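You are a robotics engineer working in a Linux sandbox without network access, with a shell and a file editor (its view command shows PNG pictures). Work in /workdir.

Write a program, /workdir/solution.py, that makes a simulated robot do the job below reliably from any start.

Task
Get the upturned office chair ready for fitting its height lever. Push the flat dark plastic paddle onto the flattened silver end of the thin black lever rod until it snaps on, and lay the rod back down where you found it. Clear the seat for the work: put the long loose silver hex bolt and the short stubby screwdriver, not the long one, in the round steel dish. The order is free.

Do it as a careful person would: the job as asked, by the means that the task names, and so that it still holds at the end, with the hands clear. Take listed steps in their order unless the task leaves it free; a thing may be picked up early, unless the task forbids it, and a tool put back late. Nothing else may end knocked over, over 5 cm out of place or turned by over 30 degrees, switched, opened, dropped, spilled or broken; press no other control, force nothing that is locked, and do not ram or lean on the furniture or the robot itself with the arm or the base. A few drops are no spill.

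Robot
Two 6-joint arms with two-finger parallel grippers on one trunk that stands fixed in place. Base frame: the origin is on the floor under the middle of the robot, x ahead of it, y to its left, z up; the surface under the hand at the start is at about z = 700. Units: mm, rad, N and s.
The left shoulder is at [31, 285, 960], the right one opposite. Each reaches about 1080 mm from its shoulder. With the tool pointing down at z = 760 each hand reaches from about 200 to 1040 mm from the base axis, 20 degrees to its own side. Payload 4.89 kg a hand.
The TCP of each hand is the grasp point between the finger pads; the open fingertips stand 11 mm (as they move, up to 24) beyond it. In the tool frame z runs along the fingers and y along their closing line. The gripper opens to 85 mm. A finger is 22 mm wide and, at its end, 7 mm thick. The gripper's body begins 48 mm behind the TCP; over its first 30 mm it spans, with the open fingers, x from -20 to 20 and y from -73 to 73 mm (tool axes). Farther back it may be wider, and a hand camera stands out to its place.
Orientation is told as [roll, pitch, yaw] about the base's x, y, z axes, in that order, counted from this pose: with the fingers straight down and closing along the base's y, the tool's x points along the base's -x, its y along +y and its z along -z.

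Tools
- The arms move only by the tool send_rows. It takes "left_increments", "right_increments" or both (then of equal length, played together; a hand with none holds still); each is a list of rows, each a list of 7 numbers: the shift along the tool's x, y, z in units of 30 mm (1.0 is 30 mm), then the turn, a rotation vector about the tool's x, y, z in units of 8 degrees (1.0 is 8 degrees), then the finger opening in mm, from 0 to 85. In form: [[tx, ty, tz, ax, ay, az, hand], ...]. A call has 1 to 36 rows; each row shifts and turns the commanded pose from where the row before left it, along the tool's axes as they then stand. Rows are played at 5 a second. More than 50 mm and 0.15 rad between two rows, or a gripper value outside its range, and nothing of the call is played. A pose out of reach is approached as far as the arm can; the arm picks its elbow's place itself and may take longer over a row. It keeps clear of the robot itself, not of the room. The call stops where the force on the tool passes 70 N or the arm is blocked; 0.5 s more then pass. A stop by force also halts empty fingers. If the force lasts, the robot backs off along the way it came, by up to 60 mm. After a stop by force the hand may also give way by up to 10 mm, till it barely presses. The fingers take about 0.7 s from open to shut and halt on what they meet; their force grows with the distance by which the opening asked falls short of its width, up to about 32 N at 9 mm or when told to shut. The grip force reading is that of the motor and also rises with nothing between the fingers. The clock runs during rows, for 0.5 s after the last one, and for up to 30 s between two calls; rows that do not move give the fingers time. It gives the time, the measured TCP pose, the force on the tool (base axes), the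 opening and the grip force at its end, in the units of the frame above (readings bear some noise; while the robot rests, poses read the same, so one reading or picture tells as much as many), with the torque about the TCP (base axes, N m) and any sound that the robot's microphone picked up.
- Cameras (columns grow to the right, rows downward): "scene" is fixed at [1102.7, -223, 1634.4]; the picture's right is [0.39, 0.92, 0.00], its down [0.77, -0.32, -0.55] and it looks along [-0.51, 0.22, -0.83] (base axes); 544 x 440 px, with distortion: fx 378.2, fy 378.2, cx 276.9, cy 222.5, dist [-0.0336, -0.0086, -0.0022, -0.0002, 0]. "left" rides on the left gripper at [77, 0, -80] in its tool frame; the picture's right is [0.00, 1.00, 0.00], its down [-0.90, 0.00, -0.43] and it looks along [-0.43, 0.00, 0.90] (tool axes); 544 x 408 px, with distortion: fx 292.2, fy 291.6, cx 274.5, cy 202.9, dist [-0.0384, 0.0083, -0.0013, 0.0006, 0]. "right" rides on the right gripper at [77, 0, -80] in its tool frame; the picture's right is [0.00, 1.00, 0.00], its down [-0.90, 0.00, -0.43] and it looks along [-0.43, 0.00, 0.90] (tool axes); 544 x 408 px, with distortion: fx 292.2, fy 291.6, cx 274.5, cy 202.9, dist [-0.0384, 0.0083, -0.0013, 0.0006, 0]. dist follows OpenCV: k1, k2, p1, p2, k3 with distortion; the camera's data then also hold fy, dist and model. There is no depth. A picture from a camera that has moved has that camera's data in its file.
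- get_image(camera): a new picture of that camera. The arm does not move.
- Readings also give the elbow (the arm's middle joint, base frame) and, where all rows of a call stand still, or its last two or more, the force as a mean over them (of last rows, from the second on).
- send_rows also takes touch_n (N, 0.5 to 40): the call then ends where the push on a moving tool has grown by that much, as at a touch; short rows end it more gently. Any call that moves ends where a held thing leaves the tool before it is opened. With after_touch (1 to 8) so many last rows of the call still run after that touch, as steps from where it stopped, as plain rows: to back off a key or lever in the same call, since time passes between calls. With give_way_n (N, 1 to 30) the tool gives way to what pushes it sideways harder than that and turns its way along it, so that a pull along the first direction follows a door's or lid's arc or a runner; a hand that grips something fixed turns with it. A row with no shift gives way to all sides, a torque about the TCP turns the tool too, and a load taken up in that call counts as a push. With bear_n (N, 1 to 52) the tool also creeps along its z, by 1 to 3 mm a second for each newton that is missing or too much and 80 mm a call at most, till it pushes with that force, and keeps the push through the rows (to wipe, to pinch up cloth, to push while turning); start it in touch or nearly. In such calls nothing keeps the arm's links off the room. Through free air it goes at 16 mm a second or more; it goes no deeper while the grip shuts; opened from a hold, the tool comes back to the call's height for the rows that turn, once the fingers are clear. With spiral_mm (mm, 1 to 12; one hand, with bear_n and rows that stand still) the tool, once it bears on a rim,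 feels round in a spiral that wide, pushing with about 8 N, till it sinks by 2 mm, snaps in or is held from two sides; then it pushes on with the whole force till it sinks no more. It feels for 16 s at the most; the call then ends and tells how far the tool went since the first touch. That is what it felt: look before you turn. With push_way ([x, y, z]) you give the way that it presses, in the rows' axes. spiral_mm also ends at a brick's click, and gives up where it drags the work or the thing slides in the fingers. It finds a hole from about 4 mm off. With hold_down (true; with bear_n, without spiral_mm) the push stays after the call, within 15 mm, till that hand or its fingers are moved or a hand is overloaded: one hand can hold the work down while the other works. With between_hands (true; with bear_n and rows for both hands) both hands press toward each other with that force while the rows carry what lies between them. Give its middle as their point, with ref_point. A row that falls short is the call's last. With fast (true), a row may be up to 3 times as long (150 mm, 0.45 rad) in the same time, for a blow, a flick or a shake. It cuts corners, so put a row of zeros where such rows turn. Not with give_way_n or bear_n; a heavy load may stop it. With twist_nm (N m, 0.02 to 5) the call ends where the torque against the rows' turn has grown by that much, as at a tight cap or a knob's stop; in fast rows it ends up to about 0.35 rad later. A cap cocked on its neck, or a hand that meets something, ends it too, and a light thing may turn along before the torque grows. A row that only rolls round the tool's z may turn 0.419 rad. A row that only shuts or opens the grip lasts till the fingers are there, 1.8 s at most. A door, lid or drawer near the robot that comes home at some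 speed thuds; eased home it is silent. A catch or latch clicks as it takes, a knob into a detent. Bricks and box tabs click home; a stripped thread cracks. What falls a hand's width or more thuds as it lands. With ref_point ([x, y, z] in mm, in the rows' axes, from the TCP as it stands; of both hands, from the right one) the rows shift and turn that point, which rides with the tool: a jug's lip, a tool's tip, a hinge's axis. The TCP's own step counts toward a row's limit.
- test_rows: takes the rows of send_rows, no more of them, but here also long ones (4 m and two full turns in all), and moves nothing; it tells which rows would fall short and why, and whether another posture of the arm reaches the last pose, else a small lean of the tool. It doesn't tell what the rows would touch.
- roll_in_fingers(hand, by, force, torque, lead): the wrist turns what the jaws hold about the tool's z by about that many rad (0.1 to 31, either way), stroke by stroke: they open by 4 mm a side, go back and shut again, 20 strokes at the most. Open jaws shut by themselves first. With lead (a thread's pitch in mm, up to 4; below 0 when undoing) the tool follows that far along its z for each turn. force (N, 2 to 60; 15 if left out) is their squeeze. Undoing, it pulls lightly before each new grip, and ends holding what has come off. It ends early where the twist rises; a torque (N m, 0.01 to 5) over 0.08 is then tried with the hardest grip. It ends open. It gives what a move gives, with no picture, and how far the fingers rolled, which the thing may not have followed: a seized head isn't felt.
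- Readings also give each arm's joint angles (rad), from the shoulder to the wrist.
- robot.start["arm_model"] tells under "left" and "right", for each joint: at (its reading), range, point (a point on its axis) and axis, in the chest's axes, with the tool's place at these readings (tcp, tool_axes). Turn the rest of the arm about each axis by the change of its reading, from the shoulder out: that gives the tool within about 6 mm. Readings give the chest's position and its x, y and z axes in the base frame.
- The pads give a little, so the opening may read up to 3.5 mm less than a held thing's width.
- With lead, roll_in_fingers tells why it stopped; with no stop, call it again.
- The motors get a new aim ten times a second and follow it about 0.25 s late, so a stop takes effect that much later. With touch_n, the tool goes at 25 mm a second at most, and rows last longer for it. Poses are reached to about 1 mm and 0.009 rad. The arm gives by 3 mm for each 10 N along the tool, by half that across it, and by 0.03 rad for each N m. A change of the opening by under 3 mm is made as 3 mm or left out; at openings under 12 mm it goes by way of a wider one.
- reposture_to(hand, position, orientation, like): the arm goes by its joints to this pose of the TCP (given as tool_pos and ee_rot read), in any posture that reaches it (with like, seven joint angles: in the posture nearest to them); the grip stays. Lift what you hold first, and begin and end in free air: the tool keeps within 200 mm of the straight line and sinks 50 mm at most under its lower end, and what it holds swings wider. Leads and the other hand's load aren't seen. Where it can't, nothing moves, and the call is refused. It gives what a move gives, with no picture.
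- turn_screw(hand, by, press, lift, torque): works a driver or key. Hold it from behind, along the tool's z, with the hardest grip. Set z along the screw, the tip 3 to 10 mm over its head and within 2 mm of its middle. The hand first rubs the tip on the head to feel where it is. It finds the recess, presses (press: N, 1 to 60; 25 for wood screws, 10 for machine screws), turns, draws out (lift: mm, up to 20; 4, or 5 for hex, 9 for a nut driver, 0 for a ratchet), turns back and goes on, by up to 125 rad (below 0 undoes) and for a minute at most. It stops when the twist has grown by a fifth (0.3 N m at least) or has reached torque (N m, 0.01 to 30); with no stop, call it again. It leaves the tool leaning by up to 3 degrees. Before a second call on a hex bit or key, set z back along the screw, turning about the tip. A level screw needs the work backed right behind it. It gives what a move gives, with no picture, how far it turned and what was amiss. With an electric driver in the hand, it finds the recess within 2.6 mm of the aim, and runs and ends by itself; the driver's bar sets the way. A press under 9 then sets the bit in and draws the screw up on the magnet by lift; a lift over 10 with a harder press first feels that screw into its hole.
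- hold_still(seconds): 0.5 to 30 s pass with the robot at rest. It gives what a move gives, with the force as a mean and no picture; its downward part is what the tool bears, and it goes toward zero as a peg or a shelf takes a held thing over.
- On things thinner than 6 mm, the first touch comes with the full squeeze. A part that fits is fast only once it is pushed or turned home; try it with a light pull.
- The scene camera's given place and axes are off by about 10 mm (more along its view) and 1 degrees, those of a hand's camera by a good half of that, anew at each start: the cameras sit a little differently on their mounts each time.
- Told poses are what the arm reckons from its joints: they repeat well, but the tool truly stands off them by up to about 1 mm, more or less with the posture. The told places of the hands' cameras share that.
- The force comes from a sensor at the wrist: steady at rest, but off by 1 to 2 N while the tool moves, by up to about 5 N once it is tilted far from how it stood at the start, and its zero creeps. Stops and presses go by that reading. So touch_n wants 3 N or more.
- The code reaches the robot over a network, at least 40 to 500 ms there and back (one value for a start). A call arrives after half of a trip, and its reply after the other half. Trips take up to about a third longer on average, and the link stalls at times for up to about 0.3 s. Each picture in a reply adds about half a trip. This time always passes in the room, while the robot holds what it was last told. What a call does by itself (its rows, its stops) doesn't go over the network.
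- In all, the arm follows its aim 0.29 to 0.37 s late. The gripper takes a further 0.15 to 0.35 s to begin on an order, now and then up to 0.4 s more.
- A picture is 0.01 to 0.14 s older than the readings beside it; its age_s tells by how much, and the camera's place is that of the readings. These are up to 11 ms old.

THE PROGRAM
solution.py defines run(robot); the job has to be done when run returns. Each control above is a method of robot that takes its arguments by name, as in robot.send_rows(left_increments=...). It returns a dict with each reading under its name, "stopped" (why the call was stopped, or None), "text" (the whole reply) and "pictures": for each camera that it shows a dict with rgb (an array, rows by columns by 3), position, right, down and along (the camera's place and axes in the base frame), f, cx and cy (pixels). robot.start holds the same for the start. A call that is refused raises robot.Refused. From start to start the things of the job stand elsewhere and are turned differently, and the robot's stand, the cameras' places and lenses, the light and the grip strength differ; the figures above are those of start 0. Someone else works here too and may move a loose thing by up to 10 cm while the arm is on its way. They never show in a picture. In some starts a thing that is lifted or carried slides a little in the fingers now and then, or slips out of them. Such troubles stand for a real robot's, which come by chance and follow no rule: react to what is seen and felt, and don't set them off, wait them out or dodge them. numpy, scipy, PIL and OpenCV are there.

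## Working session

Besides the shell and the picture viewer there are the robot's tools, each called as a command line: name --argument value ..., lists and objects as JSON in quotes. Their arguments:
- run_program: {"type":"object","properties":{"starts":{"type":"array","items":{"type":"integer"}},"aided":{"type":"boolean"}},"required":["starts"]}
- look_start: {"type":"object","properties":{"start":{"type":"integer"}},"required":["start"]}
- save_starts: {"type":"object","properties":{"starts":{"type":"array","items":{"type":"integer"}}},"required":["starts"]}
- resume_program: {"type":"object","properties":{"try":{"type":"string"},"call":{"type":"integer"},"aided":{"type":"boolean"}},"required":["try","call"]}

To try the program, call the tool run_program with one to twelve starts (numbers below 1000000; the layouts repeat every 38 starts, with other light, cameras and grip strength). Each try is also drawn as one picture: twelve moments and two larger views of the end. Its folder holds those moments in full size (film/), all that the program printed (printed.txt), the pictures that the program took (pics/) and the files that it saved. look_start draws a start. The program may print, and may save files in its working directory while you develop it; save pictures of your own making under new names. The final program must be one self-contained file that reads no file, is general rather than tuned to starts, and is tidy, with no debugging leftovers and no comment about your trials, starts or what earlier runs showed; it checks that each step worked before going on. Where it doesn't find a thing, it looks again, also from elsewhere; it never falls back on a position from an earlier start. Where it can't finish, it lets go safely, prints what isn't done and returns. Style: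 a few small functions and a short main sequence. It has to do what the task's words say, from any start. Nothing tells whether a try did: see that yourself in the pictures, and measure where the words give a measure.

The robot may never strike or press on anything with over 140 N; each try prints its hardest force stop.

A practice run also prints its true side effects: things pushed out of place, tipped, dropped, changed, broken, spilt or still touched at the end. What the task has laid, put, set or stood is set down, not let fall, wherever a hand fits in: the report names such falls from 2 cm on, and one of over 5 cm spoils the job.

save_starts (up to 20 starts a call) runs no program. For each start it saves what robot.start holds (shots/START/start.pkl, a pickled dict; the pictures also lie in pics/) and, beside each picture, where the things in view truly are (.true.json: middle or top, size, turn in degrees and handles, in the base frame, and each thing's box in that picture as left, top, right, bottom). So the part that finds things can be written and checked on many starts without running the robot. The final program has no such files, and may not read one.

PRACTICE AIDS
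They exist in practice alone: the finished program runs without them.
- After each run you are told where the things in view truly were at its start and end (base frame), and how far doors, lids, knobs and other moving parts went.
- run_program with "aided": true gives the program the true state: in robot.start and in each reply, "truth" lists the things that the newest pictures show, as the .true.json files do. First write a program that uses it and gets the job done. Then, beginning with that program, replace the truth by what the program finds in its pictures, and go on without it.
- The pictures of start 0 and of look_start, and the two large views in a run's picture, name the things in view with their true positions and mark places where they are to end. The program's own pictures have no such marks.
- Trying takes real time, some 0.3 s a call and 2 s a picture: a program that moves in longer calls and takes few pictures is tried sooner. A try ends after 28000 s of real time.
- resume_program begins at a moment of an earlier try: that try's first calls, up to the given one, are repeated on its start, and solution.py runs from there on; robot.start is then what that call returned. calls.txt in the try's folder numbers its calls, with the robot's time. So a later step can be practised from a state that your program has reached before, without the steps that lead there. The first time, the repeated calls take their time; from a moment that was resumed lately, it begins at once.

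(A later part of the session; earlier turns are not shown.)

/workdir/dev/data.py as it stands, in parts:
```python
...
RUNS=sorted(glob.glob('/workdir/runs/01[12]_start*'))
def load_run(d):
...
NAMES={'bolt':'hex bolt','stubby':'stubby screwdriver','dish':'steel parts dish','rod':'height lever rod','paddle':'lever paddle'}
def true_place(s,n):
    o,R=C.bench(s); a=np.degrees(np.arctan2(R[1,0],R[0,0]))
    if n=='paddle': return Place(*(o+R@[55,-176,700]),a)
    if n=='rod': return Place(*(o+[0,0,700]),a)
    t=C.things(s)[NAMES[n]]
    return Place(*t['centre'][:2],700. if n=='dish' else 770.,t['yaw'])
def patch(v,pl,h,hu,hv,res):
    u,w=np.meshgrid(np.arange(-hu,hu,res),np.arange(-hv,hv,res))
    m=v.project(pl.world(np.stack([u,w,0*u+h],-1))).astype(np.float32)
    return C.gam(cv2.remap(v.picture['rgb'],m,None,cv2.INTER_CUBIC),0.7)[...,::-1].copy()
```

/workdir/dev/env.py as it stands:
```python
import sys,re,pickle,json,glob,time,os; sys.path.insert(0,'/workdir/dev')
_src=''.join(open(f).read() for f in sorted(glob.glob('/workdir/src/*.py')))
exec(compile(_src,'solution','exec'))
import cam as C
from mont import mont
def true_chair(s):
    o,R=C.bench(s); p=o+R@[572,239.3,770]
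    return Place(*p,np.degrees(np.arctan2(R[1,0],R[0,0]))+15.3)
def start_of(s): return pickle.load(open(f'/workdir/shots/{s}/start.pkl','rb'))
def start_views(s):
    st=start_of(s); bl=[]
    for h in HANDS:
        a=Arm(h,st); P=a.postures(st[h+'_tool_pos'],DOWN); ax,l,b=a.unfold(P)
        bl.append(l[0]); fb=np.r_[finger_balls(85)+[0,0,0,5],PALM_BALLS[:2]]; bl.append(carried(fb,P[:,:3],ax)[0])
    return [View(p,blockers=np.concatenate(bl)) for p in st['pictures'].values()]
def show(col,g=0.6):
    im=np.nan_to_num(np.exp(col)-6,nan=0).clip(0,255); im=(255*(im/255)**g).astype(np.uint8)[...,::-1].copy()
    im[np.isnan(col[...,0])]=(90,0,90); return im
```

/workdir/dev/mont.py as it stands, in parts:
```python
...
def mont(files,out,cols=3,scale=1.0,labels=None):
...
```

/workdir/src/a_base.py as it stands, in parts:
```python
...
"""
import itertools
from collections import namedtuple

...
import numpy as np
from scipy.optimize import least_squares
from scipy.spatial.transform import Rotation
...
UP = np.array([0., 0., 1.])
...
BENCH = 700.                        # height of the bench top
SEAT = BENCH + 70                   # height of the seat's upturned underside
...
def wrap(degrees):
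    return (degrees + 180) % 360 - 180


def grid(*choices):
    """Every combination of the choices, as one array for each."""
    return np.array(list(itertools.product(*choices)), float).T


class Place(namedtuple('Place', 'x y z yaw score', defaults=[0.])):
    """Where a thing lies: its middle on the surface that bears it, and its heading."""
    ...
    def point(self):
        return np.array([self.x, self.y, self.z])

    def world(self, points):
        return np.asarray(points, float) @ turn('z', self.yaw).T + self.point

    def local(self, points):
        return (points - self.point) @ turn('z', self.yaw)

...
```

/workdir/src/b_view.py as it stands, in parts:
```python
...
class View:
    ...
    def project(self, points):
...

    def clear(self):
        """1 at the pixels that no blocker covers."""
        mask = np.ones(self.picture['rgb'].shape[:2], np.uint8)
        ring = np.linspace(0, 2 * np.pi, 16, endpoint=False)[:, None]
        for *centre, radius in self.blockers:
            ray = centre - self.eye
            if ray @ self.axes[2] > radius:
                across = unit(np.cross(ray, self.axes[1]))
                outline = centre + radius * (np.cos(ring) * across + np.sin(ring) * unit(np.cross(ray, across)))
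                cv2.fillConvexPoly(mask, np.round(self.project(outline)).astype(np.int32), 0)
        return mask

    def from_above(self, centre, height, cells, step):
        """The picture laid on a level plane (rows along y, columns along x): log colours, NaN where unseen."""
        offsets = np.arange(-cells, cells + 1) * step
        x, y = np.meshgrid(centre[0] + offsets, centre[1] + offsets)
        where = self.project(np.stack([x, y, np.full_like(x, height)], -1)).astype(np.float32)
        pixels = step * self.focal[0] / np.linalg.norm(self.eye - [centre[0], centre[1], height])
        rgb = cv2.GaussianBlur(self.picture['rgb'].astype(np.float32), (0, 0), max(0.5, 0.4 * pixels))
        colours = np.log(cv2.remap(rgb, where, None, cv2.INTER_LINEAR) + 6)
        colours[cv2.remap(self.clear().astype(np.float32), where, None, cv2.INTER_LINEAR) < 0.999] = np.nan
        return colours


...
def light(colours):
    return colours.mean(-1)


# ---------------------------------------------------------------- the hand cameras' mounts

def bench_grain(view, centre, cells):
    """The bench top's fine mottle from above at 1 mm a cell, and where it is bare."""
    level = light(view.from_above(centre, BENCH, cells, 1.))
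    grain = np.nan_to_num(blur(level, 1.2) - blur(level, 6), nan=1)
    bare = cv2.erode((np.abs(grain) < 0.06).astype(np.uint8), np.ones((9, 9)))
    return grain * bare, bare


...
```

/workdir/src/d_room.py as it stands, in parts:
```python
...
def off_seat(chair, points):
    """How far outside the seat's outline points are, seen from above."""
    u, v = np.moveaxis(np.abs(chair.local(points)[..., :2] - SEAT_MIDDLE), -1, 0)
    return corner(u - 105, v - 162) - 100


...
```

View /workdir/v/m.png

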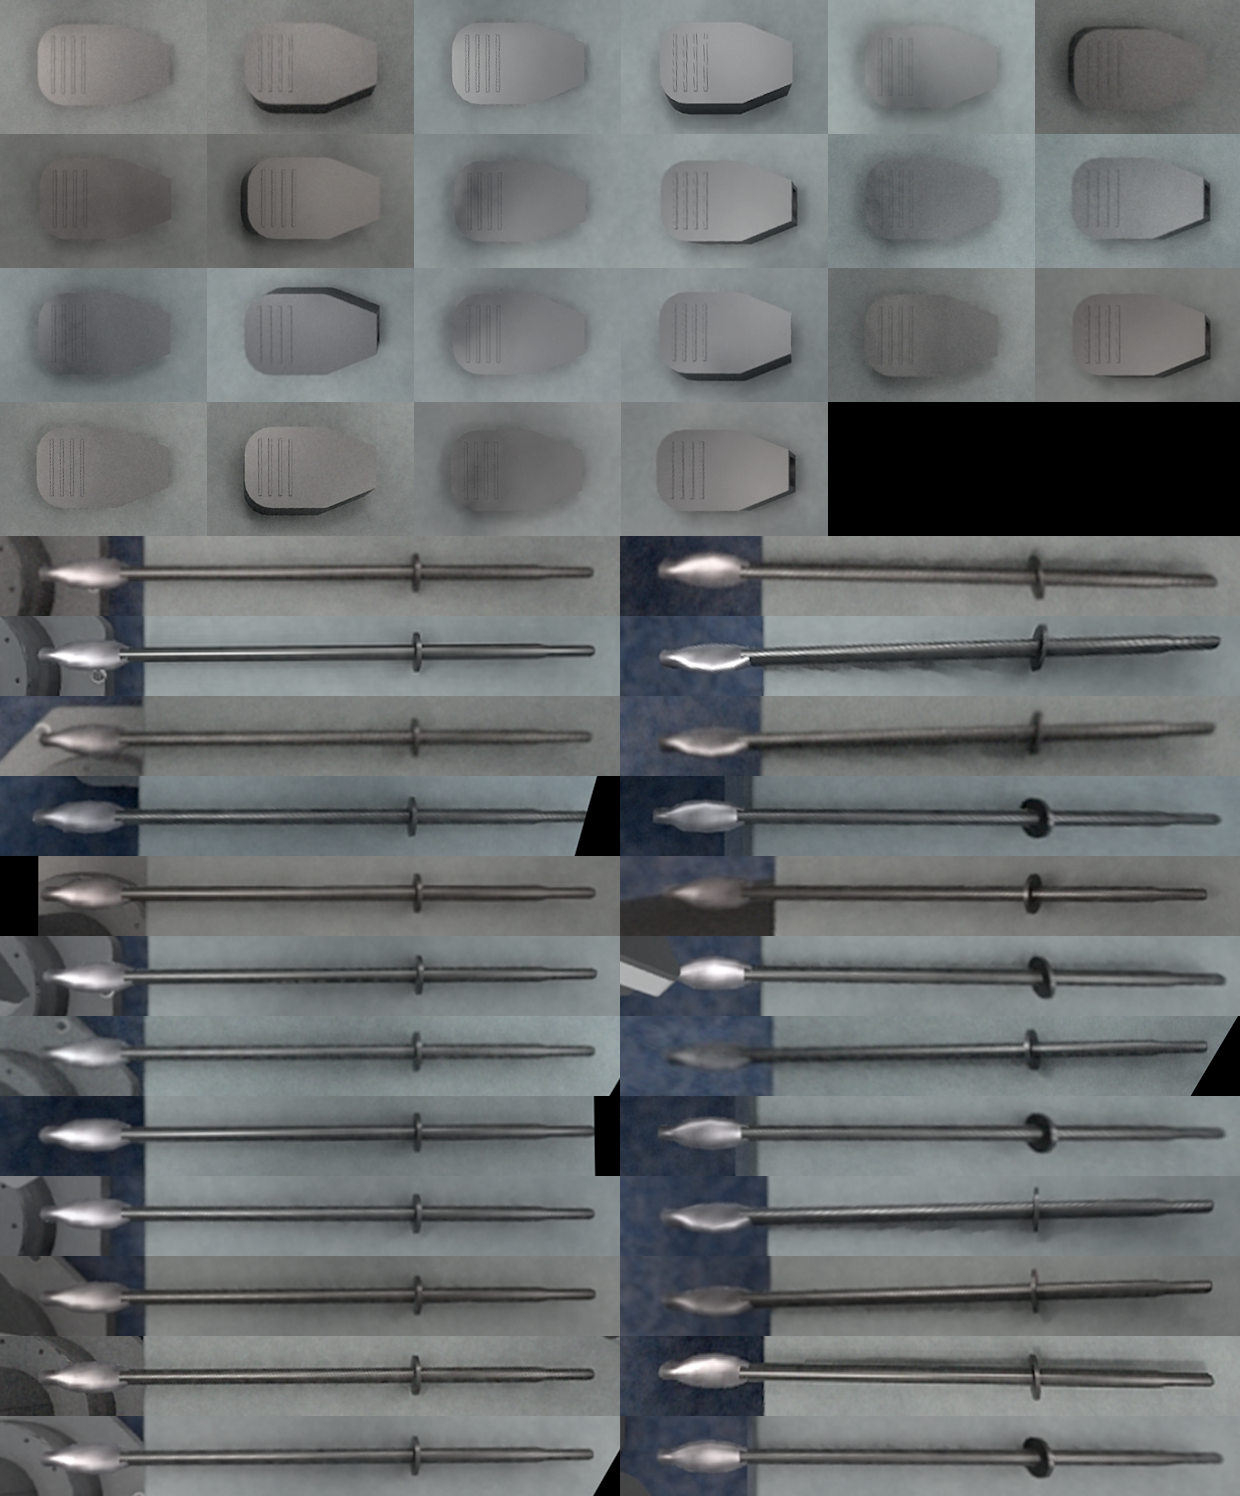

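View /workdir/v/c.png

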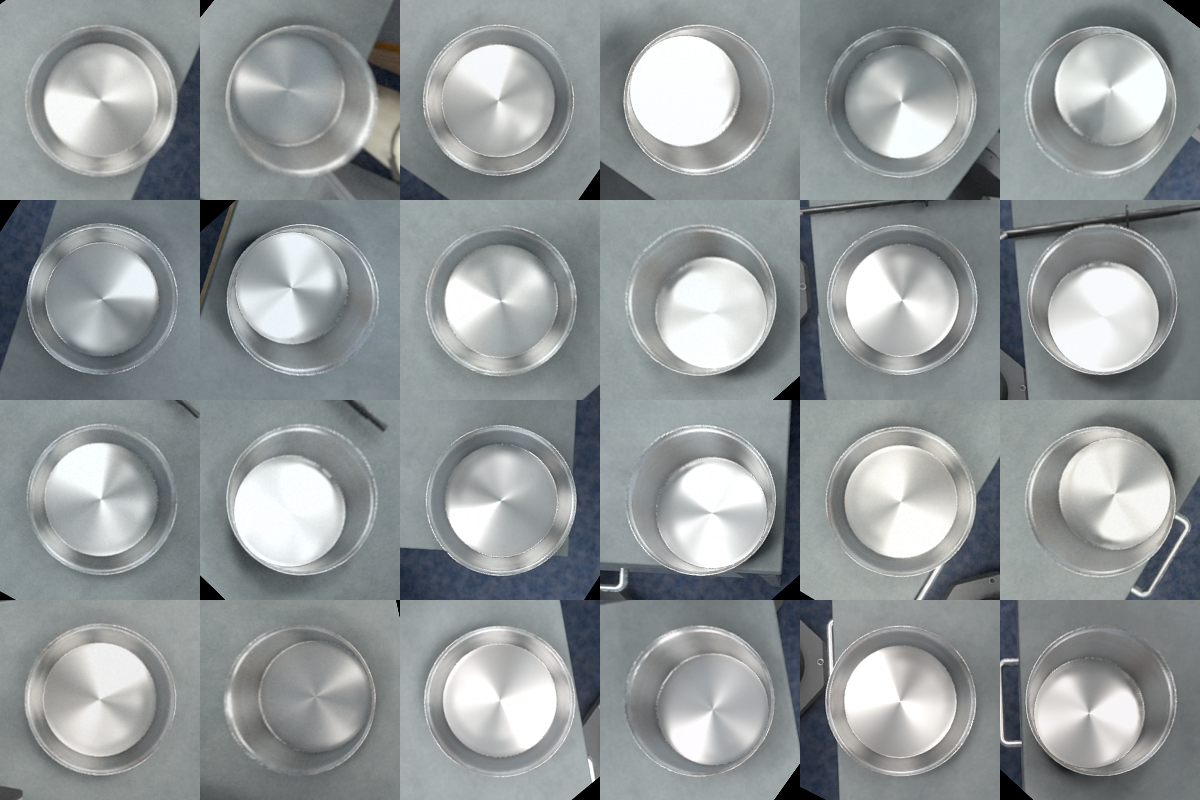

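```bash
cd /workdir && python3 - <<'E'
s=open('src/b_view.py').read()
a=s.index("    def from_above(self"); b=s.index("# ---------------------------------------------------------------- the hand cameras' mounts")
new='''    def footprint(self, point):
        """The width of a pixel at a point."""
        return np.linalg.norm(self.eye - point) / self.focal[0]

    def from_above(self, centre, cells, step):
        """The picture laid on a level plane (rows along y, columns along x): log colours, NaN where unseen."""
        offsets = np.arange(-cells, cells + 1) * step
        x, y = np.meshgrid(centre[0] + offsets, centre[1] + offsets)
        where = self.project(np.stack([x, y, np.full_like(x, centre[2])], -1)).astype(np.float32)
        softness = max(0.5, 0.4 * step / self.footprint(centre))
        rgb = cv2.GaussianBlur(self.picture['rgb'].astype(np.float32), (0, 0), softness)
        colours = np.log(cv2.remap(rgb, where, None, cv2.INTER_LINEAR) + 6)
        colours[cv2.remap(self.clear, where, None, cv2.INTER_LINEAR) < 0.999] = np.nan
        return colours


def blur(layer, size):
    """A Gaussian blur that leaves out unseen cells."""
    seen = ~np.isnan(layer)
    total = cv2.GaussianBlur(np.where(seen, layer, np.float32(0)), (0, 0), size)
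    return total / np.where(seen, cv2.GaussianBlur(seen.astype(np.float32), (0, 0), size), np.float32(np.nan))


def mean(terms):
    terms = list(terms)
    return sum(terms) / np.float32(len(terms))


def feature_maps(colours, pixel):
    """Lightness, tints and edges of a plane on which a pixel covers so many cells.

    Edges are given by the cosine and sine of twice their direction, which fade where there is none.
    """
    red, green, blue = np.moveaxis(colours, -1, 0)
    grain = max(1., pixel)
    maps = {'light': (red + green + blue) / 3, 'green': blur(green - (red + 0.5 * blue) / 1.5, 1.5 * grain),
            'yellow': (red + green) / 2 - blue}
    slopes = [np.gradient(layer * (grain / faint)) for layer, faint in
              ((blur(maps['light'], 0.7 * grain), 0.015), (maps['green'], 0.004))]
    squares = [(across + 1j * down) ** 2 for down, across in slopes]
    edges = np.nan_to_num(sum(squares) / (sum(map(np.abs, squares)) + 1)).astype(np.complex64)
    return {**maps, 'cos': edges.real.copy(), 'sin': edges.imag.copy()}


class Trial:
    """Tries a thing's looks against a view, at one heading and every middle on a grid at once.

    Spots are (along, across, up) from the thing's middle on the surface that bears it.
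    """

    def __init__(self, view, centre, radius, reach, step):
        self.view, self.centre, self.step = view, centre, step
        self.inner, self.margin = int(radius / step), int(reach / step) + 4
        self.yaw, self.planes = 0., {}

    def read(self, name, spot):
        along, across, up = spot
        if up not in self.planes:
            colours = self.view.from_above(self.centre + up * UP, self.inner + self.margin, self.step)
            self.planes[up] = feature_maps(colours, self.view.footprint(self.centre) / self.step)
        offset = complex(along, across) * np.exp(1j * np.radians(self.yaw)) / self.step
        row, column = round(offset.imag) + self.margin, round(offset.real) + self.margin
        return self.planes[up][name][row:row + 2 * self.inner + 1, column:column + 2 * self.inner + 1]

    def contrast(self, name, full, pairs):
        """From 0 to 1: how fully the first spot of each pair shows more of a feature than all the others."""
        shares = ((self.read(name, more) - functools.reduce(np.maximum, [self.read(name, spot) for spot in less]))
                  / np.float32(full) for more, *less in pairs)
        return mean(np.fmin(np.fmax(share, 0), 1) for share in shares)

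    def edges(self, *lines):
        """Up to 1: how well edges run along these lines of spots."""
        terms = []
        for a, b in itertools.chain(*map(itertools.pairwise, lines)):
            spot = ((a[0] + b[0]) / 2, (a[1] + b[1]) / 2, a[2])
            twice = 2 * (np.arctan2(b[1] - a[1], b[0] - a[0]) + np.radians(self.yaw + 90))
            terms.append(self.read('cos', spot) * float(np.cos(twice)) + self.read('sin', spot) * float(np.sin(twice)))
        return mean(terms)


def search(views, name, centre, radius, step, yaws, allowed=None):
    """The placing of a thing round centre (x, y, height of its support) that the views bear out best."""
    centre, looks = np.asarray(centre, float), LOOKS[name]
    trials = [Trial(view, centre, radius, looks.reach, step) for view in views]
    offsets = np.arange(-trials[0].inner, trials[0].inner + 1) * step
    x, y = np.meshgrid(centre[0] + offsets, centre[1] + offsets)
    weight = 1 if allowed is None else allowed(np.stack([x, y, np.full_like(x, centre[2])], -1))
    best = Place(*centre, 0., -np.inf)
    for yaw in yaws:
        for trial in trials:
            trial.yaw = yaw
        score = weight * mean(looks.match(trial) for trial in trials)
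        peak = np.unravel_index(np.argmax(score), score.shape)
        if score[peak] > best.score:
            best = Place(x[peak], y[peak], centre[2], float(wrap(yaw)), float(score[peak]))
    return best


def locate(views, name, centre, radius, allowed=None):
    """Search coarsely at all headings, then finely round the best placing."""
    step, stride = LOOKS[name].step, LOOKS[name].stride
    found = search(views, name, centre, radius, step, np.arange(0, 360, stride), allowed)
    for share in (1 / 2, 1 / 5):
        yaws = [0] if stride == 360 else found.yaw + np.linspace(-2, 2, 9) * stride * share
        found = search(views, name, found.point, 8 * step * share, step * share, yaws)
    return found


'''
s=s[:a]+new+s[b:]
s=s.replace('''    def clear(self):
        """1 at the pixels that no blocker covers."""
        mask = np.ones(self.picture['rgb'].shape[:2], np.uint8)''','''    @functools.cached_property
    def clear(self):
        """1 at the pixels that no blocker covers."""
        mask = np.ones(self.picture['rgb'].shape[:2], np.float32)''')
s=s.replace("level = light(view.from_above(centre, BENCH, cells, 1.))","level = view.from_above(centre, cells, 1.).mean(-1)")
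open('src/b_view.py','w').write(s)
s=open('src/a_base.py').read()
s=s.replace("import itertools\n","import functools\nimport itertools\n")
open('src/a_base.py','w').write(s)
E
cat > src/c_looks.py <<'E'


# ---------------------------------------------------------------- what the things look like

SEAT_MIDDLE, SEAT_HALF = np.array([-32., 23.]), np.array([189., 248.])      # from the column, in the chair's axes
SIDES = (-1, 1)


def line(a, b, up, count):
    return [(*spot, up) for spot in np.linspace(a, b, count + 1)]


def circle(radius, up, count):
    return [(radius * np.cos(angle), radius * np.sin(angle), up) for angle in np.linspace(0, 2 * np.pi, count + 1)]


def seat_outline(scale, up):
    ring = np.array(circle(1, 0, 32))[1:, :2]
    return [(*spot, up) for spot in SEAT_MIDDLE + scale * SEAT_HALF * ring / np.sum(ring ** 4, -1)[:, None] ** 0.25]


def chair_match(trial):
    """A grey cover inside a black rim, paler bench round it, and the black tilt mechanism on it."""
    cover = zip(seat_outline(0.95, 0), seat_outline(1.035, 0))
    bench = zip(seat_outline(1.2, -70), seat_outline(1.05, -35))
    plate = [((way * 68, v, 0), (way * 34, v, 0)) for way in SIDES for v in (-50, -25, 0, 25, 50)]
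    plate += [((u, way * 124, 0), (u, way * 104, 0)) for way in SIDES for u in (-70, -40, 0, 40, 70)]
    return (0.4 * trial.contrast('light', 0.4, cover) + 0.3 * trial.contrast('light', 1, bench)
            + 0.3 * trial.contrast('light', 0.4, plate))


def dish_match(trial):
    """A round rim over a round floor, less green than the bench."""
    steel = zip(circle(92, 41, 16), circle(60, 41, 16))
    return (0.65 * trial.edges(circle(74.5, 41, 40)) + 0.2 * trial.edges(circle(66, 2, 24))
            + 0.15 * trial.contrast('green', 0.03, steel))


def bolt_match(trial):
    """A bright bar of the right length on a darker ground."""
    bar = [((u, 0, 8), (u, -10, 8), (u, 10, 8)) for u in range(-17, 27, 6)]
    ends = [((24, 0, 8), (35, 0, 8)), ((-25, 0, 8), (-37, 0, 8))]
    head = [((-25, way * 4, 8), (-12, way * 9, 8)) for way in SIDES]
    sides = [line((-19, way * 4.5), (28, way * 4.5), 8, 6) for way in SIDES]
    return (0.45 * trial.contrast('light', 0.6, bar) + 0.2 * trial.contrast('light', 0.6, ends)
            + 0.1 * trial.contrast('light', 0.6, head) + 0.25 * trial.edges(*sides))


def stubby_match(trial):
    """A yellow collar between a fat dark handle and a short bright shaft."""
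    collar = [((9.5, v, 16), (-10, v, 16), (24, v, 16)) for v in (-5, 0, 5)]
    shaft = [((u, 0, 16), (u, -7, 16), (u, 7, 16)) for u in (17, 22, 27, 32)]
    handle = [line((-38, way * 16), (-4, way * 15), 16, 5) for way in SIDES]
    return (0.4 * trial.contrast('yellow', 0.4, collar) + 0.35 * trial.contrast('light', 0.5, shaft)
            + 0.25 * trial.edges(*handle))


def rod_match(trial):
    """A thin dark bar with a collar, sloping down to a pale blade."""
    spots = [(u, 4 * round(2 + u / 100)) for u in range(-85, 135, 12)]
    bar = [((u, way * 9, up), (u, way * 2.5, up)) for u, up in spots for way in SIDES]
    sides = [line((u - 1, way * 4), (u + 1, way * 4), up, 1) for u, up in spots[::2] for way in SIDES]
    collar = [((55 + ahead * 9, way * 7.5, 12), (55, way * 7.5, 12)) for way in SIDES for ahead in SIDES]
    end = [((142, way * 1.5, 12), (133, way * 1.5, 12)) for way in SIDES]
    blade = [((u, 0, 4), (u + 36, way * 3, 4)) for u in (-120, -112, -104) for way in SIDES]
    return (0.35 * trial.contrast('light', 0.4, bar) + 0.2 * trial.edges(*sides)
            + 0.2 * trial.contrast('light', 0.4, collar) + 0.1 * trial.contrast('light', 0.3, end)
            + 0.15 * trial.contrast('light', 0.5, blade))


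def paddle_match(trial):
    """An outline that tapers to the socket, less green and mostly darker than the bench."""
    top = [line((38.5, -12), (38.5, 12), 14, 3), line((-38.5, -12), (-38.5, 12), 14, 3)]
    for way in SIDES:
        top += [line((-26, way * 23), (8, way * 23), 14, 4), line((10, way * 23), (38, way * 13), 14, 4),
                line((-37, way * 16), (-31, way * 22), 14, 1)]
    rim = [((u, way * (v + 8), 14), (u, way * (v - 5), 14)) for way in SIDES
           for u, v in ((-25, 23), (-10, 23), (5, 23), (20, 19), (32, 15))]
    rim += [((way * 47, v, 14), (way * 33, v, 14)) for way in SIDES for v in (-7, 7)]
    return (0.55 * trial.edges(*top) + 0.3 * trial.contrast('green', 0.04, rim)
            + 0.15 * trial.contrast('light', 0.3, rim))


Looks = namedtuple('Looks', 'match reach step stride sure')
Looks.__doc__ = """How to find a thing: its score, how far its spots lie from its middle, the coarse search's steps
in place and heading, and the score that proves it."""
LOOKS = {'chair': Looks(chair_match, 380, 8., 5, 0.4), 'dish': Looks(dish_match, 95, 3., 360, 0.4),
         'bolt': Looks(bolt_match, 40, 2., 9, 0.5), 'stubby': Looks(stubby_match, 45, 2., 9, 0.5),
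         'rod': Looks(rod_match, 145, 2.5, 2, 0.5), 'paddle': Looks(paddle_match, 50, 2., 9, 0.4)}
E
cat > dev/t.py <<'E'
exec(open('/workdir/dev/data.py').read())
def err(f,t): 
    d=t.local(f.point); return f'({d[0]:5.1f},{d[1]:5.1f},{wrap(f.yaw-t.yaw):6.1f}) {f.score:.2f}'
names=sys.argv[1:]
for d in RUNS:
    s,V=load_run(d); out=[]; t0=time.time()
    for n in names:
        if n=='chair':
            t=true_chair(s)
            f=locate([v.raw for v in V[:2]],n,[1000,0,SEAT],500); out.append(err(f,t))
            f=locate([v.raw for v in V[:3]],n,[1000,0,SEAT],500); out.append(err(f,t))
            f=locate([v for v in V if v.tag=='seat' or v.tag in('chair left','chair right')],n,f.point,30); out.append(err(f,t))
            continue
        t=true_place(s,n)
        for v in V:
            if v.tag=='near '+NAMES[n]:
                f=locate([v],n,t.point+[20,10,0],130)
                g=locate([v],n,t.point+[20,10,0],130,lambda p:np.hypot(p[...,0]-t.x,p[...,1]-t.y)>(30 if n!='rod' else 60))
                out.append(err(f,t)+f'/{g.score:.2f}')
    print(f'{s:2d}',' | '.join(out),f'{time.time()-t0:.1f}s')
E
python3 dev/t.py chair; python3 dev/t.py bolt stubby; python3 dev/t.py paddle rod;  python3 dev/t.py dish
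```

```text
13 ( 12.6,-10.2,  -0.6) 0.59 | ( 19.9,  7.7,   8.7) 0.58 | ( -0.2,  9.9,   0.2) 0.45 2.7s
29 ( -5.0, 10.4,  -4.3) 0.58 | (-13.7, -3.0,   4.4) 0.51 | (  0.9,  4.6,   3.9) 0.46 3.0s
 6 ( -5.9,  8.6,  -1.6) 0.60 | (-11.8,  8.5,   1.4) 0.58 | ( -2.9,  7.7,   0.2) 0.48 3.0s
 9 ( -0.9, -0.7,   3.7) 0.66 | (  3.8, -0.8,   4.2) 0.56 | ( -2.1,  9.7,   3.2) 0.47 2.8s
 0 ( -6.3, 14.9,   3.9) 0.66 | (  3.8, 15.4,   1.7) 0.60 | ( -2.6,  7.2,   3.9) 0.49 2.8s
17 (-16.1,  9.3,   2.9) 0.63 | (-14.2, 10.4,   2.9) 0.51 | ( -0.3,  6.6,   0.2) 0.46 2.9s
22 ( 11.1,  1.0,   1.9) 0.57 | ( 17.9, -4.2,   0.2) 0.46 | ( -0.8,  9.2,   2.2) 0.48 2.9s
26 ( 10.7,  6.9,   4.9) 0.69 | (  9.9,  8.3,   5.2) 0.62 | ( -5.8,  2.0,   2.7) 0.46 2.7s
30 (  2.3, -8.2,   1.9) 0.65 | (  3.9, -8.6,   2.7) 0.56 | (-10.4,  6.1,  -2.3) 0.46 2.8s
32 (-29.0,  4.5,  -6.3) 0.58 | (-13.8,  8.6,   2.9) 0.53 | (  1.9,  8.5,   1.4) 0.47 2.7s
35 ( -8.7, -3.1,   2.7) 0.62 | (-16.3,  5.6,  -5.8) 0.51 | (  2.6,  2.1,   0.2) 0.46 2.7s
 4 (  1.0,  6.7,   1.7) 0.65 | (  0.6,  8.4,   1.7) 0.53 | (  0.5,  1.8,   0.2) 0.47 2.6s
13 (  0.8,  0.8,   0.5) 0.99/0.86 | (  1.4,  0.7,   4.6) 0.99/0.90 | ( -3.6, -0.9,   3.7) 0.94/0.53 | (  0.8, -0.6,  -0.8) 0.96/0.52 0.4s
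29 ( -3.8,  2.1,   2.6) 0.98/0.89 | ( -1.0,  3.3,   3.9) 1.00/0.81 | ( -2.4,  0.2,  -0.1) 0.96/0.50 | ( -2.0, -0.2,   0.8) 0.98/0.54 0.4s
 6 ( -3.8,  0.4,   1.6) 0.99/0.57 | (  0.2,  0.6,   1.6) 0.99/0.70 | ( -0.7,  0.8,  -1.0) 0.98/0.48 | (  2.8,  3.1,  -5.1) 0.97/0.58 0.4s
 9 (  0.4,  1.0,   0.4) 0.99/0.63 | ( -5.3,  1.0,  -1.4) 1.00/0.68 | (  0.7, -0.1,  -1.8) 0.97/0.45 | (  3.3, -0.1,  -0.8) 0.97/0.43 0.4s
 0 ( -1.2,  0.5,   0.8) 0.99/0.65 | (  0.3,  0.8,  -1.4) 0.99/0.75 | ( -2.7,  2.2,   0.6) 0.96/0.44 | ( -1.8,  2.8,  -3.0) 0.96/0.44 0.4s
17 ( -0.6,  0.9,   0.3) 0.99/0.54 | (  4.8, -0.4,  -2.8) 0.97/0.58 | ( -0.2,  0.0,  -0.6) 0.98/0.71 | ( -0.6,  2.6,  -4.1) 0.97/0.70 0.4s
22 ( -0.8, -1.0,   0.3) 0.99/0.68 | (  1.3, -2.5,  -0.1) 1.00/0.71 | (  0.3, -1.0,   1.8) 0.95/0.56 | ( -0.1,  1.0,  -2.8) 0.97/0.56 0.4s
26 (  0.6, -0.7,   0.3) 1.00/0.68 | (  2.7, -1.9,  -0.6) 1.00/0.63 | ( -2.4, -2.5,  -0.8) 0.98/0.48 | ( -0.6, -2.0,   0.2) 0.99/0.47 0.4s
30 ( -1.7,  0.4,  -0.4) 0.99/0.47 | ( -5.8,  0.8,  -2.7) 0.99/0.69 | ( -2.2,  1.5,   0.4) 0.97/0.73 | ( -3.7, -0.9,   2.2) 0.98/0.71 0.4s
32 ( -4.5,  1.2,   1.6) 0.99/0.67 | ( -6.6,  0.9,   2.0) 0.99/0.61 | ( -1.9, -1.2,   0.7) 0.98/0.71 | (  1.5,  0.5,   0.7) 0.90/0.46 0.4s
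35 ( -0.5, -0.4,   1.7) 1.00/0.64 | ( -4.4, -0.2,   0.8) 1.00/0.68 | ( -2.9, -1.3,  -1.8) 0.95/0.51 | (  0.4,  2.8,  -3.1) 0.91/0.48 0.4s
 4 ( -0.1,  0.4,   0.8) 0.99/0.59 | ( -7.4,  0.9,  -0.1) 1.00/0.74 | ( -1.3, -1.1,  -0.2) 0.97/0.54 | ( -2.6,  4.0,  -3.8) 0.94/0.59 0.4s
13 ( -0.4, -1.4,   0.0) 0.73/0.43 | ( -0.4, -1.4,   0.0) 0.75/0.49 | ( -3.0, -1.5,  -0.2) 0.98/0.62 | ( -3.0, -2.5,   0.5) 0.96/0.72 2.6s
29 (  0.4, -2.0,   0.0) 0.75/0.44 | (  0.6, -1.6,   0.0) 0.78/0.47 | ( -1.5, -1.5,  -0.6) 0.97/0.63 | ( -1.8,  0.8,  -2.0) 0.97/0.70 2.5s
 6 ( -0.4,  0.0,   0.0) 0.70/0.33 | ( -0.8,  1.0,   0.0) 0.71/0.47 | ( -3.8,  0.5,  -0.2) 0.99/0.67 | ( -4.2,  3.2,  -2.0) 0.94/0.66 2.5s
 9 ( -4.9,  0.4,   0.0) 0.88/0.60 | ( -4.9,  0.4,   0.0) 0.94/0.62 2.2s
 0 (  1.0, -1.4,   0.0) 0.75/0.33 | (  1.0, -1.6,   0.0) 0.79/0.38 | ( -1.2, -1.8,   0.0) 0.99/0.63 | (  0.2, -2.0,   0.0) 0.97/0.60 2.7s
17 (  1.0,  0.0,   0.0) 0.75/0.30 | (  1.4,  0.4,   0.0) 0.81/0.36 | ( -1.8, -0.8,  -0.2) 0.98/0.62 | ( -1.2, -1.2,   0.2) 0.94/0.79 2.8s
22 ( -0.2, -1.0,   0.0) 0.72/0.35 | (  0.0, -1.6,   0.0) 0.81/0.38 | ( -3.0, -2.5,   0.0) 0.96/0.66 | ( -0.8, -1.8,  -0.7) 0.96/0.61 2.7s
26 (  0.4, -0.1,  -2.7) 0.74/0.33 | (  0.6, -1.4,  -0.9) 0.88/0.39 | ( -3.5, -2.5,  -0.4) 0.92/0.67 | ( -2.5, -2.1,  -0.4) 0.94/0.74 2.6s
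30 (  0.4, -0.6,   0.0) 0.73/0.31 | (  0.6, -0.6,   0.0) 0.80/0.37 | ( -3.0, -1.2,   0.0) 0.98/0.62 | ( -3.0, -1.2,  -0.5) 0.91/0.69 2.7s
32 ( -0.6,  0.0,   0.0) 0.73/0.35 | (  0.6,  0.0,   0.0) 0.80/0.39 | ( -2.5, -0.8,   0.0) 0.97/0.64 | ( -2.5,  0.0,  -0.8) 0.94/0.75 2.7s
35 ( -0.6, -1.0,  -0.9) 0.71/0.35 | ( -0.6,  0.4,   0.4) 0.73/0.45 | ( -2.0,  0.0,  -0.5) 1.00/0.66 | ( -5.0, -6.2,  -0.5) 0.96/0.78 2.7s
 4 ( -0.6,  0.6,   0.0) 0.75/0.33 | ( -0.6,  1.0,   0.0) 0.82/0.36 | ( -3.8,  0.0,  -0.5) 1.00/0.63 | ( -3.8, -0.5,  -0.3) 0.95/0.63 2.7s
13 (  3.8,  2.8, -66.0) 0.78/0.47 | ( -0.3, -0.7, -66.0) 0.75/0.50 0.2s
29 ( -0.5,  0.5,  35.0) 0.81/0.49 | (  1.4,  0.4,  35.0) 0.87/0.31 0.2s
 6 (  1.5, -1.3,-143.0) 0.74/0.47 | ( -0.3, -0.4,-143.0) 0.80/0.48 0.2s
 9 (  0.0, -4.2, 153.0) 0.77/0.48 | (  0.6,  0.9, 153.0) 0.77/0.40 0.2s
 0 (  1.9, -0.4, -42.0) 0.76/0.47 | (  2.6, -0.1, -42.0) 0.79/0.59 0.2s
17 (  3.7, -1.4,  -5.0) 0.81/0.48 | ( -0.7,  0.5,  -5.0) 0.83/0.36 0.2s
22 (  2.6,  0.2,  44.0) 0.79/0.44 | (  1.8,  1.0,  44.0) 0.83/0.34 0.2s
26 (  0.7, -1.7, -42.0) 0.76/0.45 | ( -0.9,  1.4, -42.0) 0.79/0.34 0.2s
30 (  0.3, -0.3,-149.0) 0.80/0.44 | ( -2.1, -1.0,-149.0) 0.75/0.51 0.2s
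32 ( -3.0, -2.6,  92.0) 0.78/0.56 | ( -0.5,  2.6,  92.0) 0.78/0.51 0.2s
35 (  1.0,  1.8, 170.0) 0.80/0.44 | ( -2.1, -0.6, 170.0) 0.81/0.47 0.2s
 4 (  2.0,  0.3,  -2.0) 0.85/0.47 | ( -1.3, -0.8,  -2.0) 0.79/0.40 0.2ssolution:226: RuntimeWarning: invalid value encountered in divide
solution:226: RuntimeWarning: invalid value encountered in divide
solution:226: RuntimeWarning: invalid value encountered in divide
solution:226: RuntimeWarning: invalid value encountered in divide
```

```bash
cd /workdir && python3 - <<'E' 2>/dev/null
exec(open('/workdir/dev/data.py').read())
stack=[]
for d in RUNS:
    s,V=load_run(d); t=true_chair(s)
    for v in V:
        if v.tag in('seat','near hex bolt','near stubby screwdriver'):
            u,w=np.meshgrid(np.arange(-280,220,0.6),np.arange(-280,320,0.6))
            m=v.project(t.world(np.stack([u,w,0*u],-1))).astype(np.float32)
            L=np.log(cv2.remap(v.picture['rgb'],m,None,cv2.INTER_LINEAR).astype(np.float32).mean(-1)+6)
            L[cv2.remap(v.clear,m,None,cv2.INTER_LINEAR)<0.99]=np.nan
            ins=(off_seat(Place(0,0,0,0),np.stack([u,w,0*u],-1))<-25)
            L-=np.nanmedian(L[ins]); stack.append(L.astype(np.float16))
S=np.array(stack); M=np.zeros(S.shape[1:],np.float32)
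for i in range(0,len(M),100): M[i:i+100]=np.nanmedian(S[:,i:i+100].astype(np.float32),0)
im=np.clip(np.nan_to_num(M)*90+140,0,255).astype(np.uint8); im=cv2.cvtColor(im,cv2.COLOR_GRAY2BGR)
im=C.grid(im,(-280,220),(-280,320),0.6,50)
for sc,col in ((0.95,(0,255,0)),(1.035,(0,0,255))):
    for u,v,_ in seat_outline(sc,0): cv2.circle(im,(int((u+280)/.6),int((v+280)/.6)),2,col,-1)
cv2.imwrite('v/m.png',im)
E
```

```text
(no output)
```

View /workdir/v/m.png

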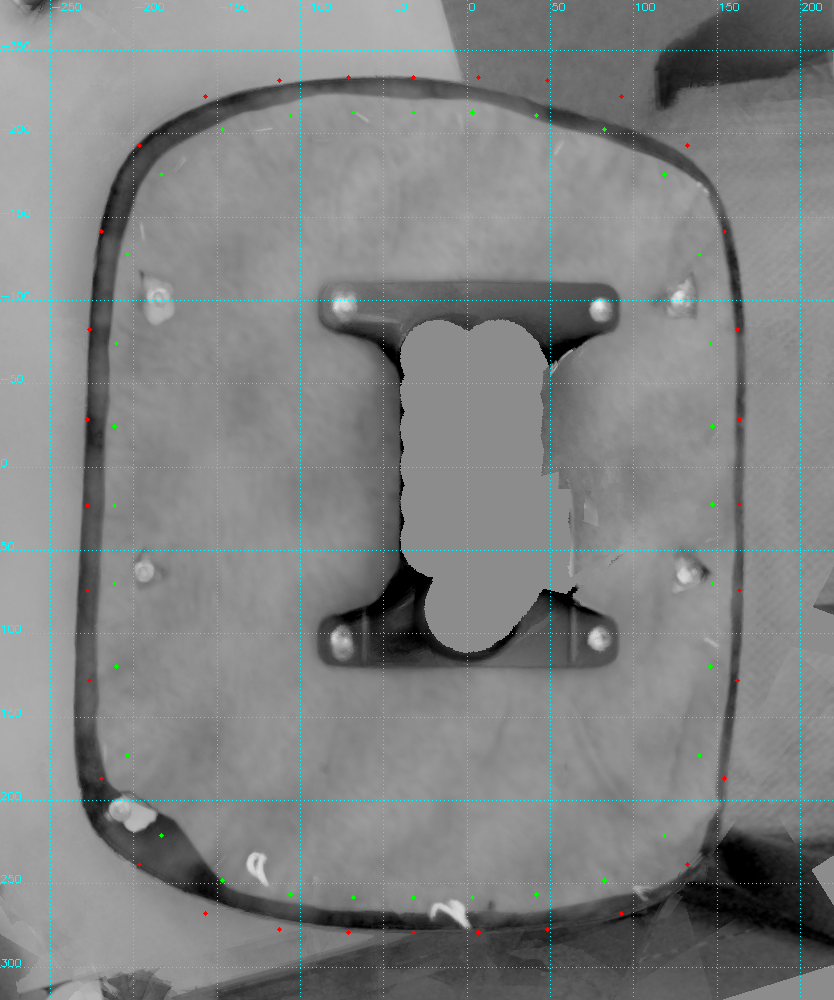

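```bash
cd /workdir && python3 - <<'E'
s=open('src/b_view.py').read()
s=s.replace('''    return total / np.where(seen, cv2.GaussianBlur(seen.astype(np.float32), (0, 0), size), np.float32(np.nan))''',
'''    return np.where(seen, total / (cv2.GaussianBlur(seen.astype(np.float32), (0, 0), size) + 1e-6), layer)''')
s=s.replace("return mean(np.fmin(np.fmax(share, 0), 1) for share in shares)","return mean(np.tanh(np.fmax(share, 0)) for share in shares)")
a=s.index("    best = Place(*centre, 0., -np.inf)"); b=s.index("def locate")
s=s[:a]+'''    scores = []
    for yaw in yaws:
        for trial in trials:
            trial.yaw = yaw
        scores.append((weight * mean(looks.match(trial) for trial in trials)).astype(np.float32))
    scores = np.array(scores)
    top = scores.max()
    hills = ndimage.label(scores > top - 0.02, np.ones((3, 3, 3)))[0]
    hill = np.nonzero(hills == hills.flat[scores.argmax()])
    middle = np.average([x[hill[1:]], y[hill[1:]], np.asarray(yaws)[hill[0]]], 1, scores[hill] - top + 0.021)
    return Place(*middle[:2], centre[2], wrap(middle[2]), float(top))


'''+s[b:]
open('src/b_view.py','w').write(s)
s=open('src/a_base.py').read()
s=s.replace("from scipy.optimize","from scipy import ndimage\nfrom scipy.optimize")
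open('src/a_base.py','w').write(s)
s=open('src/c_looks.py').read()
s=s.replace('''SEAT_MIDDLE, SEAT_HALF = np.array([-32., 23.]), np.array([189., 248.])      # from the column, in the chair's axes
''','''SEAT_MIDDLE = np.array([-30., 23.])     # from the column, in the chair's axes, like the outline of the seat's cover
COVER = np.array([(-40, -222), (20, -216), (80, -199), (128, -181), (149, -157), (161, -100), (162, -10), (161, 92),
                  (152, 188), (140, 230), (92, 259), (20, 267), (-70, 266), (-148, 248), (-220, 182), (-221, 110),
                  (-218, 20), (-215, -70), (-209, -136), (-193, -181), (-154, -209), (-100, -221)])
''')
a=s.index("def seat_outline"); b=s.index("def dish_match")
s=s[:a]+'''def seat_outline(scale, up):
    return [(*spot, up) for spot in SEAT_MIDDLE + scale * (COVER - SEAT_MIDDLE)]


def chair_match(trial):
    """A grey cover inside a black rim, paler bench round it, and a black plate with four screws on it."""
    cover = zip(seat_outline(0.97, 0), seat_outline(1.025, 0))
    bench = zip(seat_outline(1.2, -70), seat_outline(1.05, -35))
    plate = [((way * 70, v, 0), (way * 46, v, 0)) for way in SIDES for v in (-40, 0, 40)]
    plate += [((u, 5 + way * 122, 0), (u, 5 + way * 109, 0)) for way in SIDES for u in (-50, -20, 20, 50)]
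    corners = [(ahead * 76, 5 + way * 100, way) for ahead in SIDES for way in SIDES]
    screws = [((u, v, 4), (u, v + way * 11, 4), (u * 1.12, v, 4), (u * 0.85, v, 4)) for u, v, way in corners]
    return (0.35 * trial.contrast('light', 0.4, cover) + 0.25 * trial.contrast('light', 1, bench)
            + 0.25 * trial.contrast('light', 0.4, plate) + 0.15 * trial.contrast('light', 0.8, screws))


'''+s[b:]
open('src/c_looks.py','w').write(s)
E
python3 dev/t.py chair; python3 dev/t.py bolt stubby
```

```text
13 ( -3.8, -5.1,   1.1) 0.44 | ( 22.3, -0.4,   1.5) 0.41 | ( -2.3, -0.7,  -0.1) 0.45 3.1s
29 ( -3.8, 12.9,   0.3) 0.42 | ( -5.4, 12.8,   0.3) 0.35 | ( -2.9, -0.7,   0.8) 0.45 3.1s
 6 (-12.1, 11.4,  -0.5) 0.43 | ( -9.4, -1.5,   0.5) 0.45 | ( -2.0, -0.2,   0.1) 0.51 3.0s
 9 (  7.7, -4.7,   0.0) 0.50 | (  2.5, -5.2,  -1.5) 0.42 | ( -0.5,  1.1,   0.1) 0.45 3.1s
 0 ( -3.2,  9.1,  -0.2) 0.59 | ( -4.2,  8.8,   0.1) 0.58 | ( -0.6,  0.4,   0.7) 0.49 2.9s
17 (-17.4,  1.7,  -0.2) 0.47 | (-12.4,  3.6,  -2.5) 0.38 | ( -0.0, -1.5,   0.7) 0.44 2.8s
22 ( 10.1,  8.5,  -1.1) 0.44 | ( 15.3,  7.8,  -1.8) 0.34 | ( -1.6, -1.2,   0.2) 0.48 2.8s
26 ( 13.4, -3.7,  -0.5) 0.53 | ( 11.3, -2.0,   2.3) 0.45 | ( -0.1, -1.9,  -0.0) 0.43 2.7s
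30 (  3.1, -6.1,  -1.6) 0.50 | (  2.8, -4.9,  -1.6) 0.44 | ( -3.1, -0.6,   0.3) 0.46 2.7s
32 ( -5.5, -1.1,   0.6) 0.42 | (  1.5,  1.8,   0.7) 0.44 | ( -2.1,  0.3,   0.5) 0.47 2.8s
35 ( -5.8, -0.6,  -0.1) 0.46 | (-28.7, 13.7,   0.7) 0.38 | ( -1.0, -1.3,  -0.1) 0.48 2.8s
 4 (  0.6,  5.7,   1.0) 0.50 | (  1.2,  5.3,  -0.0) 0.43 | ( -1.8, -0.9,   0.3) 0.48 2.8s
13 (  0.7,  0.8,   0.5) 0.92/0.78 | (  0.2,  0.3,   3.9) 0.92/0.85 | ( -3.5, -3.2,   6.8) 0.92/0.50 | (  0.2, -0.2,   0.9) 0.92/0.46 0.5s
29 ( -3.3,  2.2,   1.5) 0.91/0.79 | ( -2.9,  2.3,   4.2) 0.90/0.72 | ( -1.9,  0.5,   0.9) 0.94/0.41 | ( -1.0,  0.2,   2.6) 0.95/0.44 0.5s
 6 ( -2.5,  0.3,   1.5) 0.94/0.53 | (  1.1,  0.4,   1.7) 0.92/0.66 | ( -0.7,  1.0,  -0.4) 0.97/0.48 | (  1.1,  3.5,  -4.6) 0.94/0.53 0.5s
 9 ( -1.0,  1.1,   1.0) 0.94/0.57 | ( -3.8,  1.0,  -0.9) 0.93/0.58 | ( -0.7,  0.3,   0.1) 0.95/0.38 | (  1.6, -0.5,   2.1) 0.91/0.45 0.5s
 0 (  0.1,  0.6,   0.6) 0.94/0.60 | (  1.3,  1.1,  -1.3) 0.96/0.71 | ( -2.6,  1.5,  -1.8) 0.93/0.42 | ( -3.4,  2.8,  -3.8) 0.91/0.40 0.5s
17 ( -1.5,  0.8,   0.1) 0.94/0.50 | (  3.8, -1.0,  -0.8) 0.91/0.52 | ( -0.9,  0.2,   0.7) 0.95/0.62 | ( -2.3,  2.8,  -3.3) 0.93/0.60 0.5s
22 (  0.7, -1.3,   1.0) 0.95/0.62 | (  0.8, -1.9,  -1.6) 0.93/0.66 | ( -1.1, -1.6,   0.3) 0.93/0.50 | ( -0.7,  0.4,  -4.8) 0.94/0.49 0.5s
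26 (  0.7, -0.2,  -0.5) 0.96/0.59 | (  0.8, -0.8,  -2.1) 0.94/0.56 | ( -3.0, -2.5,  -1.0) 0.97/0.49 | (  0.4, -2.3,  -0.2) 0.93/0.48 0.5s
30 ( -0.1,  0.6,  -0.5) 0.95/0.47 | ( -3.1,  0.7,  -2.2) 0.94/0.63 | ( -2.5,  1.4,   0.3) 0.95/0.61 | ( -3.8, -0.6,   2.6) 0.96/0.62 0.5s
32 ( -2.6,  0.9,   1.5) 0.97/0.58 | ( -5.2,  1.2,   2.5) 0.95/0.53 | ( -1.1, -1.1,   0.9) 0.95/0.60 | (  1.1,  1.1,  -1.2) 0.85/0.36 0.5s
35 ( -1.4, -0.0,   1.3) 0.96/0.58 | ( -3.1, -0.1,   1.6) 0.96/0.62 | ( -2.5, -1.1,  -0.5) 0.93/0.43 | ( -1.4,  0.4,  -1.4) 0.90/0.48 0.5s
 4 ( -2.6,  0.4,   0.7) 0.92/0.61 | ( -6.5,  1.0,   0.3) 0.94/0.66 | ( -2.4, -0.5,   1.3) 0.96/0.45 | ( -1.8,  4.1,  -3.2) 0.89/0.42 0.5ssolution:227: RuntimeWarning: invalid value encountered in divide
solution:227: RuntimeWarning: invalid value encountered in divide
```

```bash
cd /workdir && cat > dev/t2.py <<'E'
exec(open('/workdir/dev/data.py').read())
A={};ims=[]
for d in RUNS:
    s,V=load_run(d)
    for n in ('bolt','stubby','paddle','rod','dish'):
        t=true_place(s,n)
        for v in V:
            if v.tag=='near '+NAMES[n] or (v.tag=='seat' and n in('bolt','stubby')):
                f=locate([v],n,t.point,12)
                if f.score<0.6: continue
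                e=t.local(f.point)[:2]; r=t.local(v.eye); r=r[:2]/r[2]
                A.setdefault(n,[]).append([*e,wrap(f.yaw-t.yaw),*r,f.score])
                if n=='bolt' and v.tag!='seat':
                    g=locate([v],n,t.point+[20,10,0],130,lambda p:np.hypot(p[...,0]-t.x,p[...,1]-t.y)>30)
                    im=patch(v,g,8,62,28,0.6); cv2.putText(im,f'{g.score:.2f}',(3,14),0,.5,(0,255,255)); ims.append(im)
for n,a in A.items():
    a=np.array(a); 
    for k,name,col in ((0,'along',3),(1,'across',4),(2,'yaw',4)):
        X=np.c_[np.ones(len(a)),a[:,col]]; c=np.linalg.lstsq(X,a[:,k],rcond=None)[0]
        print(n,name,'bias,slope',c,'res',np.std(a[:,k]-X@c).round(2),len(a),'minscore',a[:,5].min().round(2))
mont(ims,'v/m.png',6)
E
python3 dev/t2.py 2>/dev/null
```

```text
bolt along bias,slope [-0.63 -6.55] res 1.36 42 minscore 0.63
bolt across bias,slope [0.52 0.09] res 1.05 42 minscore 0.63
bolt yaw bias,slope [1.05 4.77] res 0.7 42 minscore 0.63
stubby along bias,slope [-1.89 -4.84] res 1.09 41 minscore 0.68
stubby across bias,slope [-0.03 -2.13] res 1.77 41 minscore 0.68
stubby yaw bias,slope [-0.09  3.06] res 1.96 41 minscore 0.68
paddle along bias,slope [0.11 0.76] res 0.63 22 minscore 0.61
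paddle across bias,slope [-0.51  0.03] res 0.9 22 minscore 0.61
paddle yaw bias,slope [-0.19  1.08] res 0.67 22 minscore 0.61
rod along bias,slope [-2.8   1.54] res 1.06 24 minscore 0.84
rod across bias,slope [-0.98  3.38] res 1.32 24 minscore 0.84
rod yaw bias,slope [-0.41 -1.21] res 0.33 24 minscore 0.84
dish along bias,slope [ 0.66 -1.73] res 1.81 24 minscore 0.73
dish across bias,slope [-0.23 -0.17] res 1.73 24 minscore 0.73
dish yaw bias,slope [ 2.79 38.73] res 97.11 24 minscore 0.73
```

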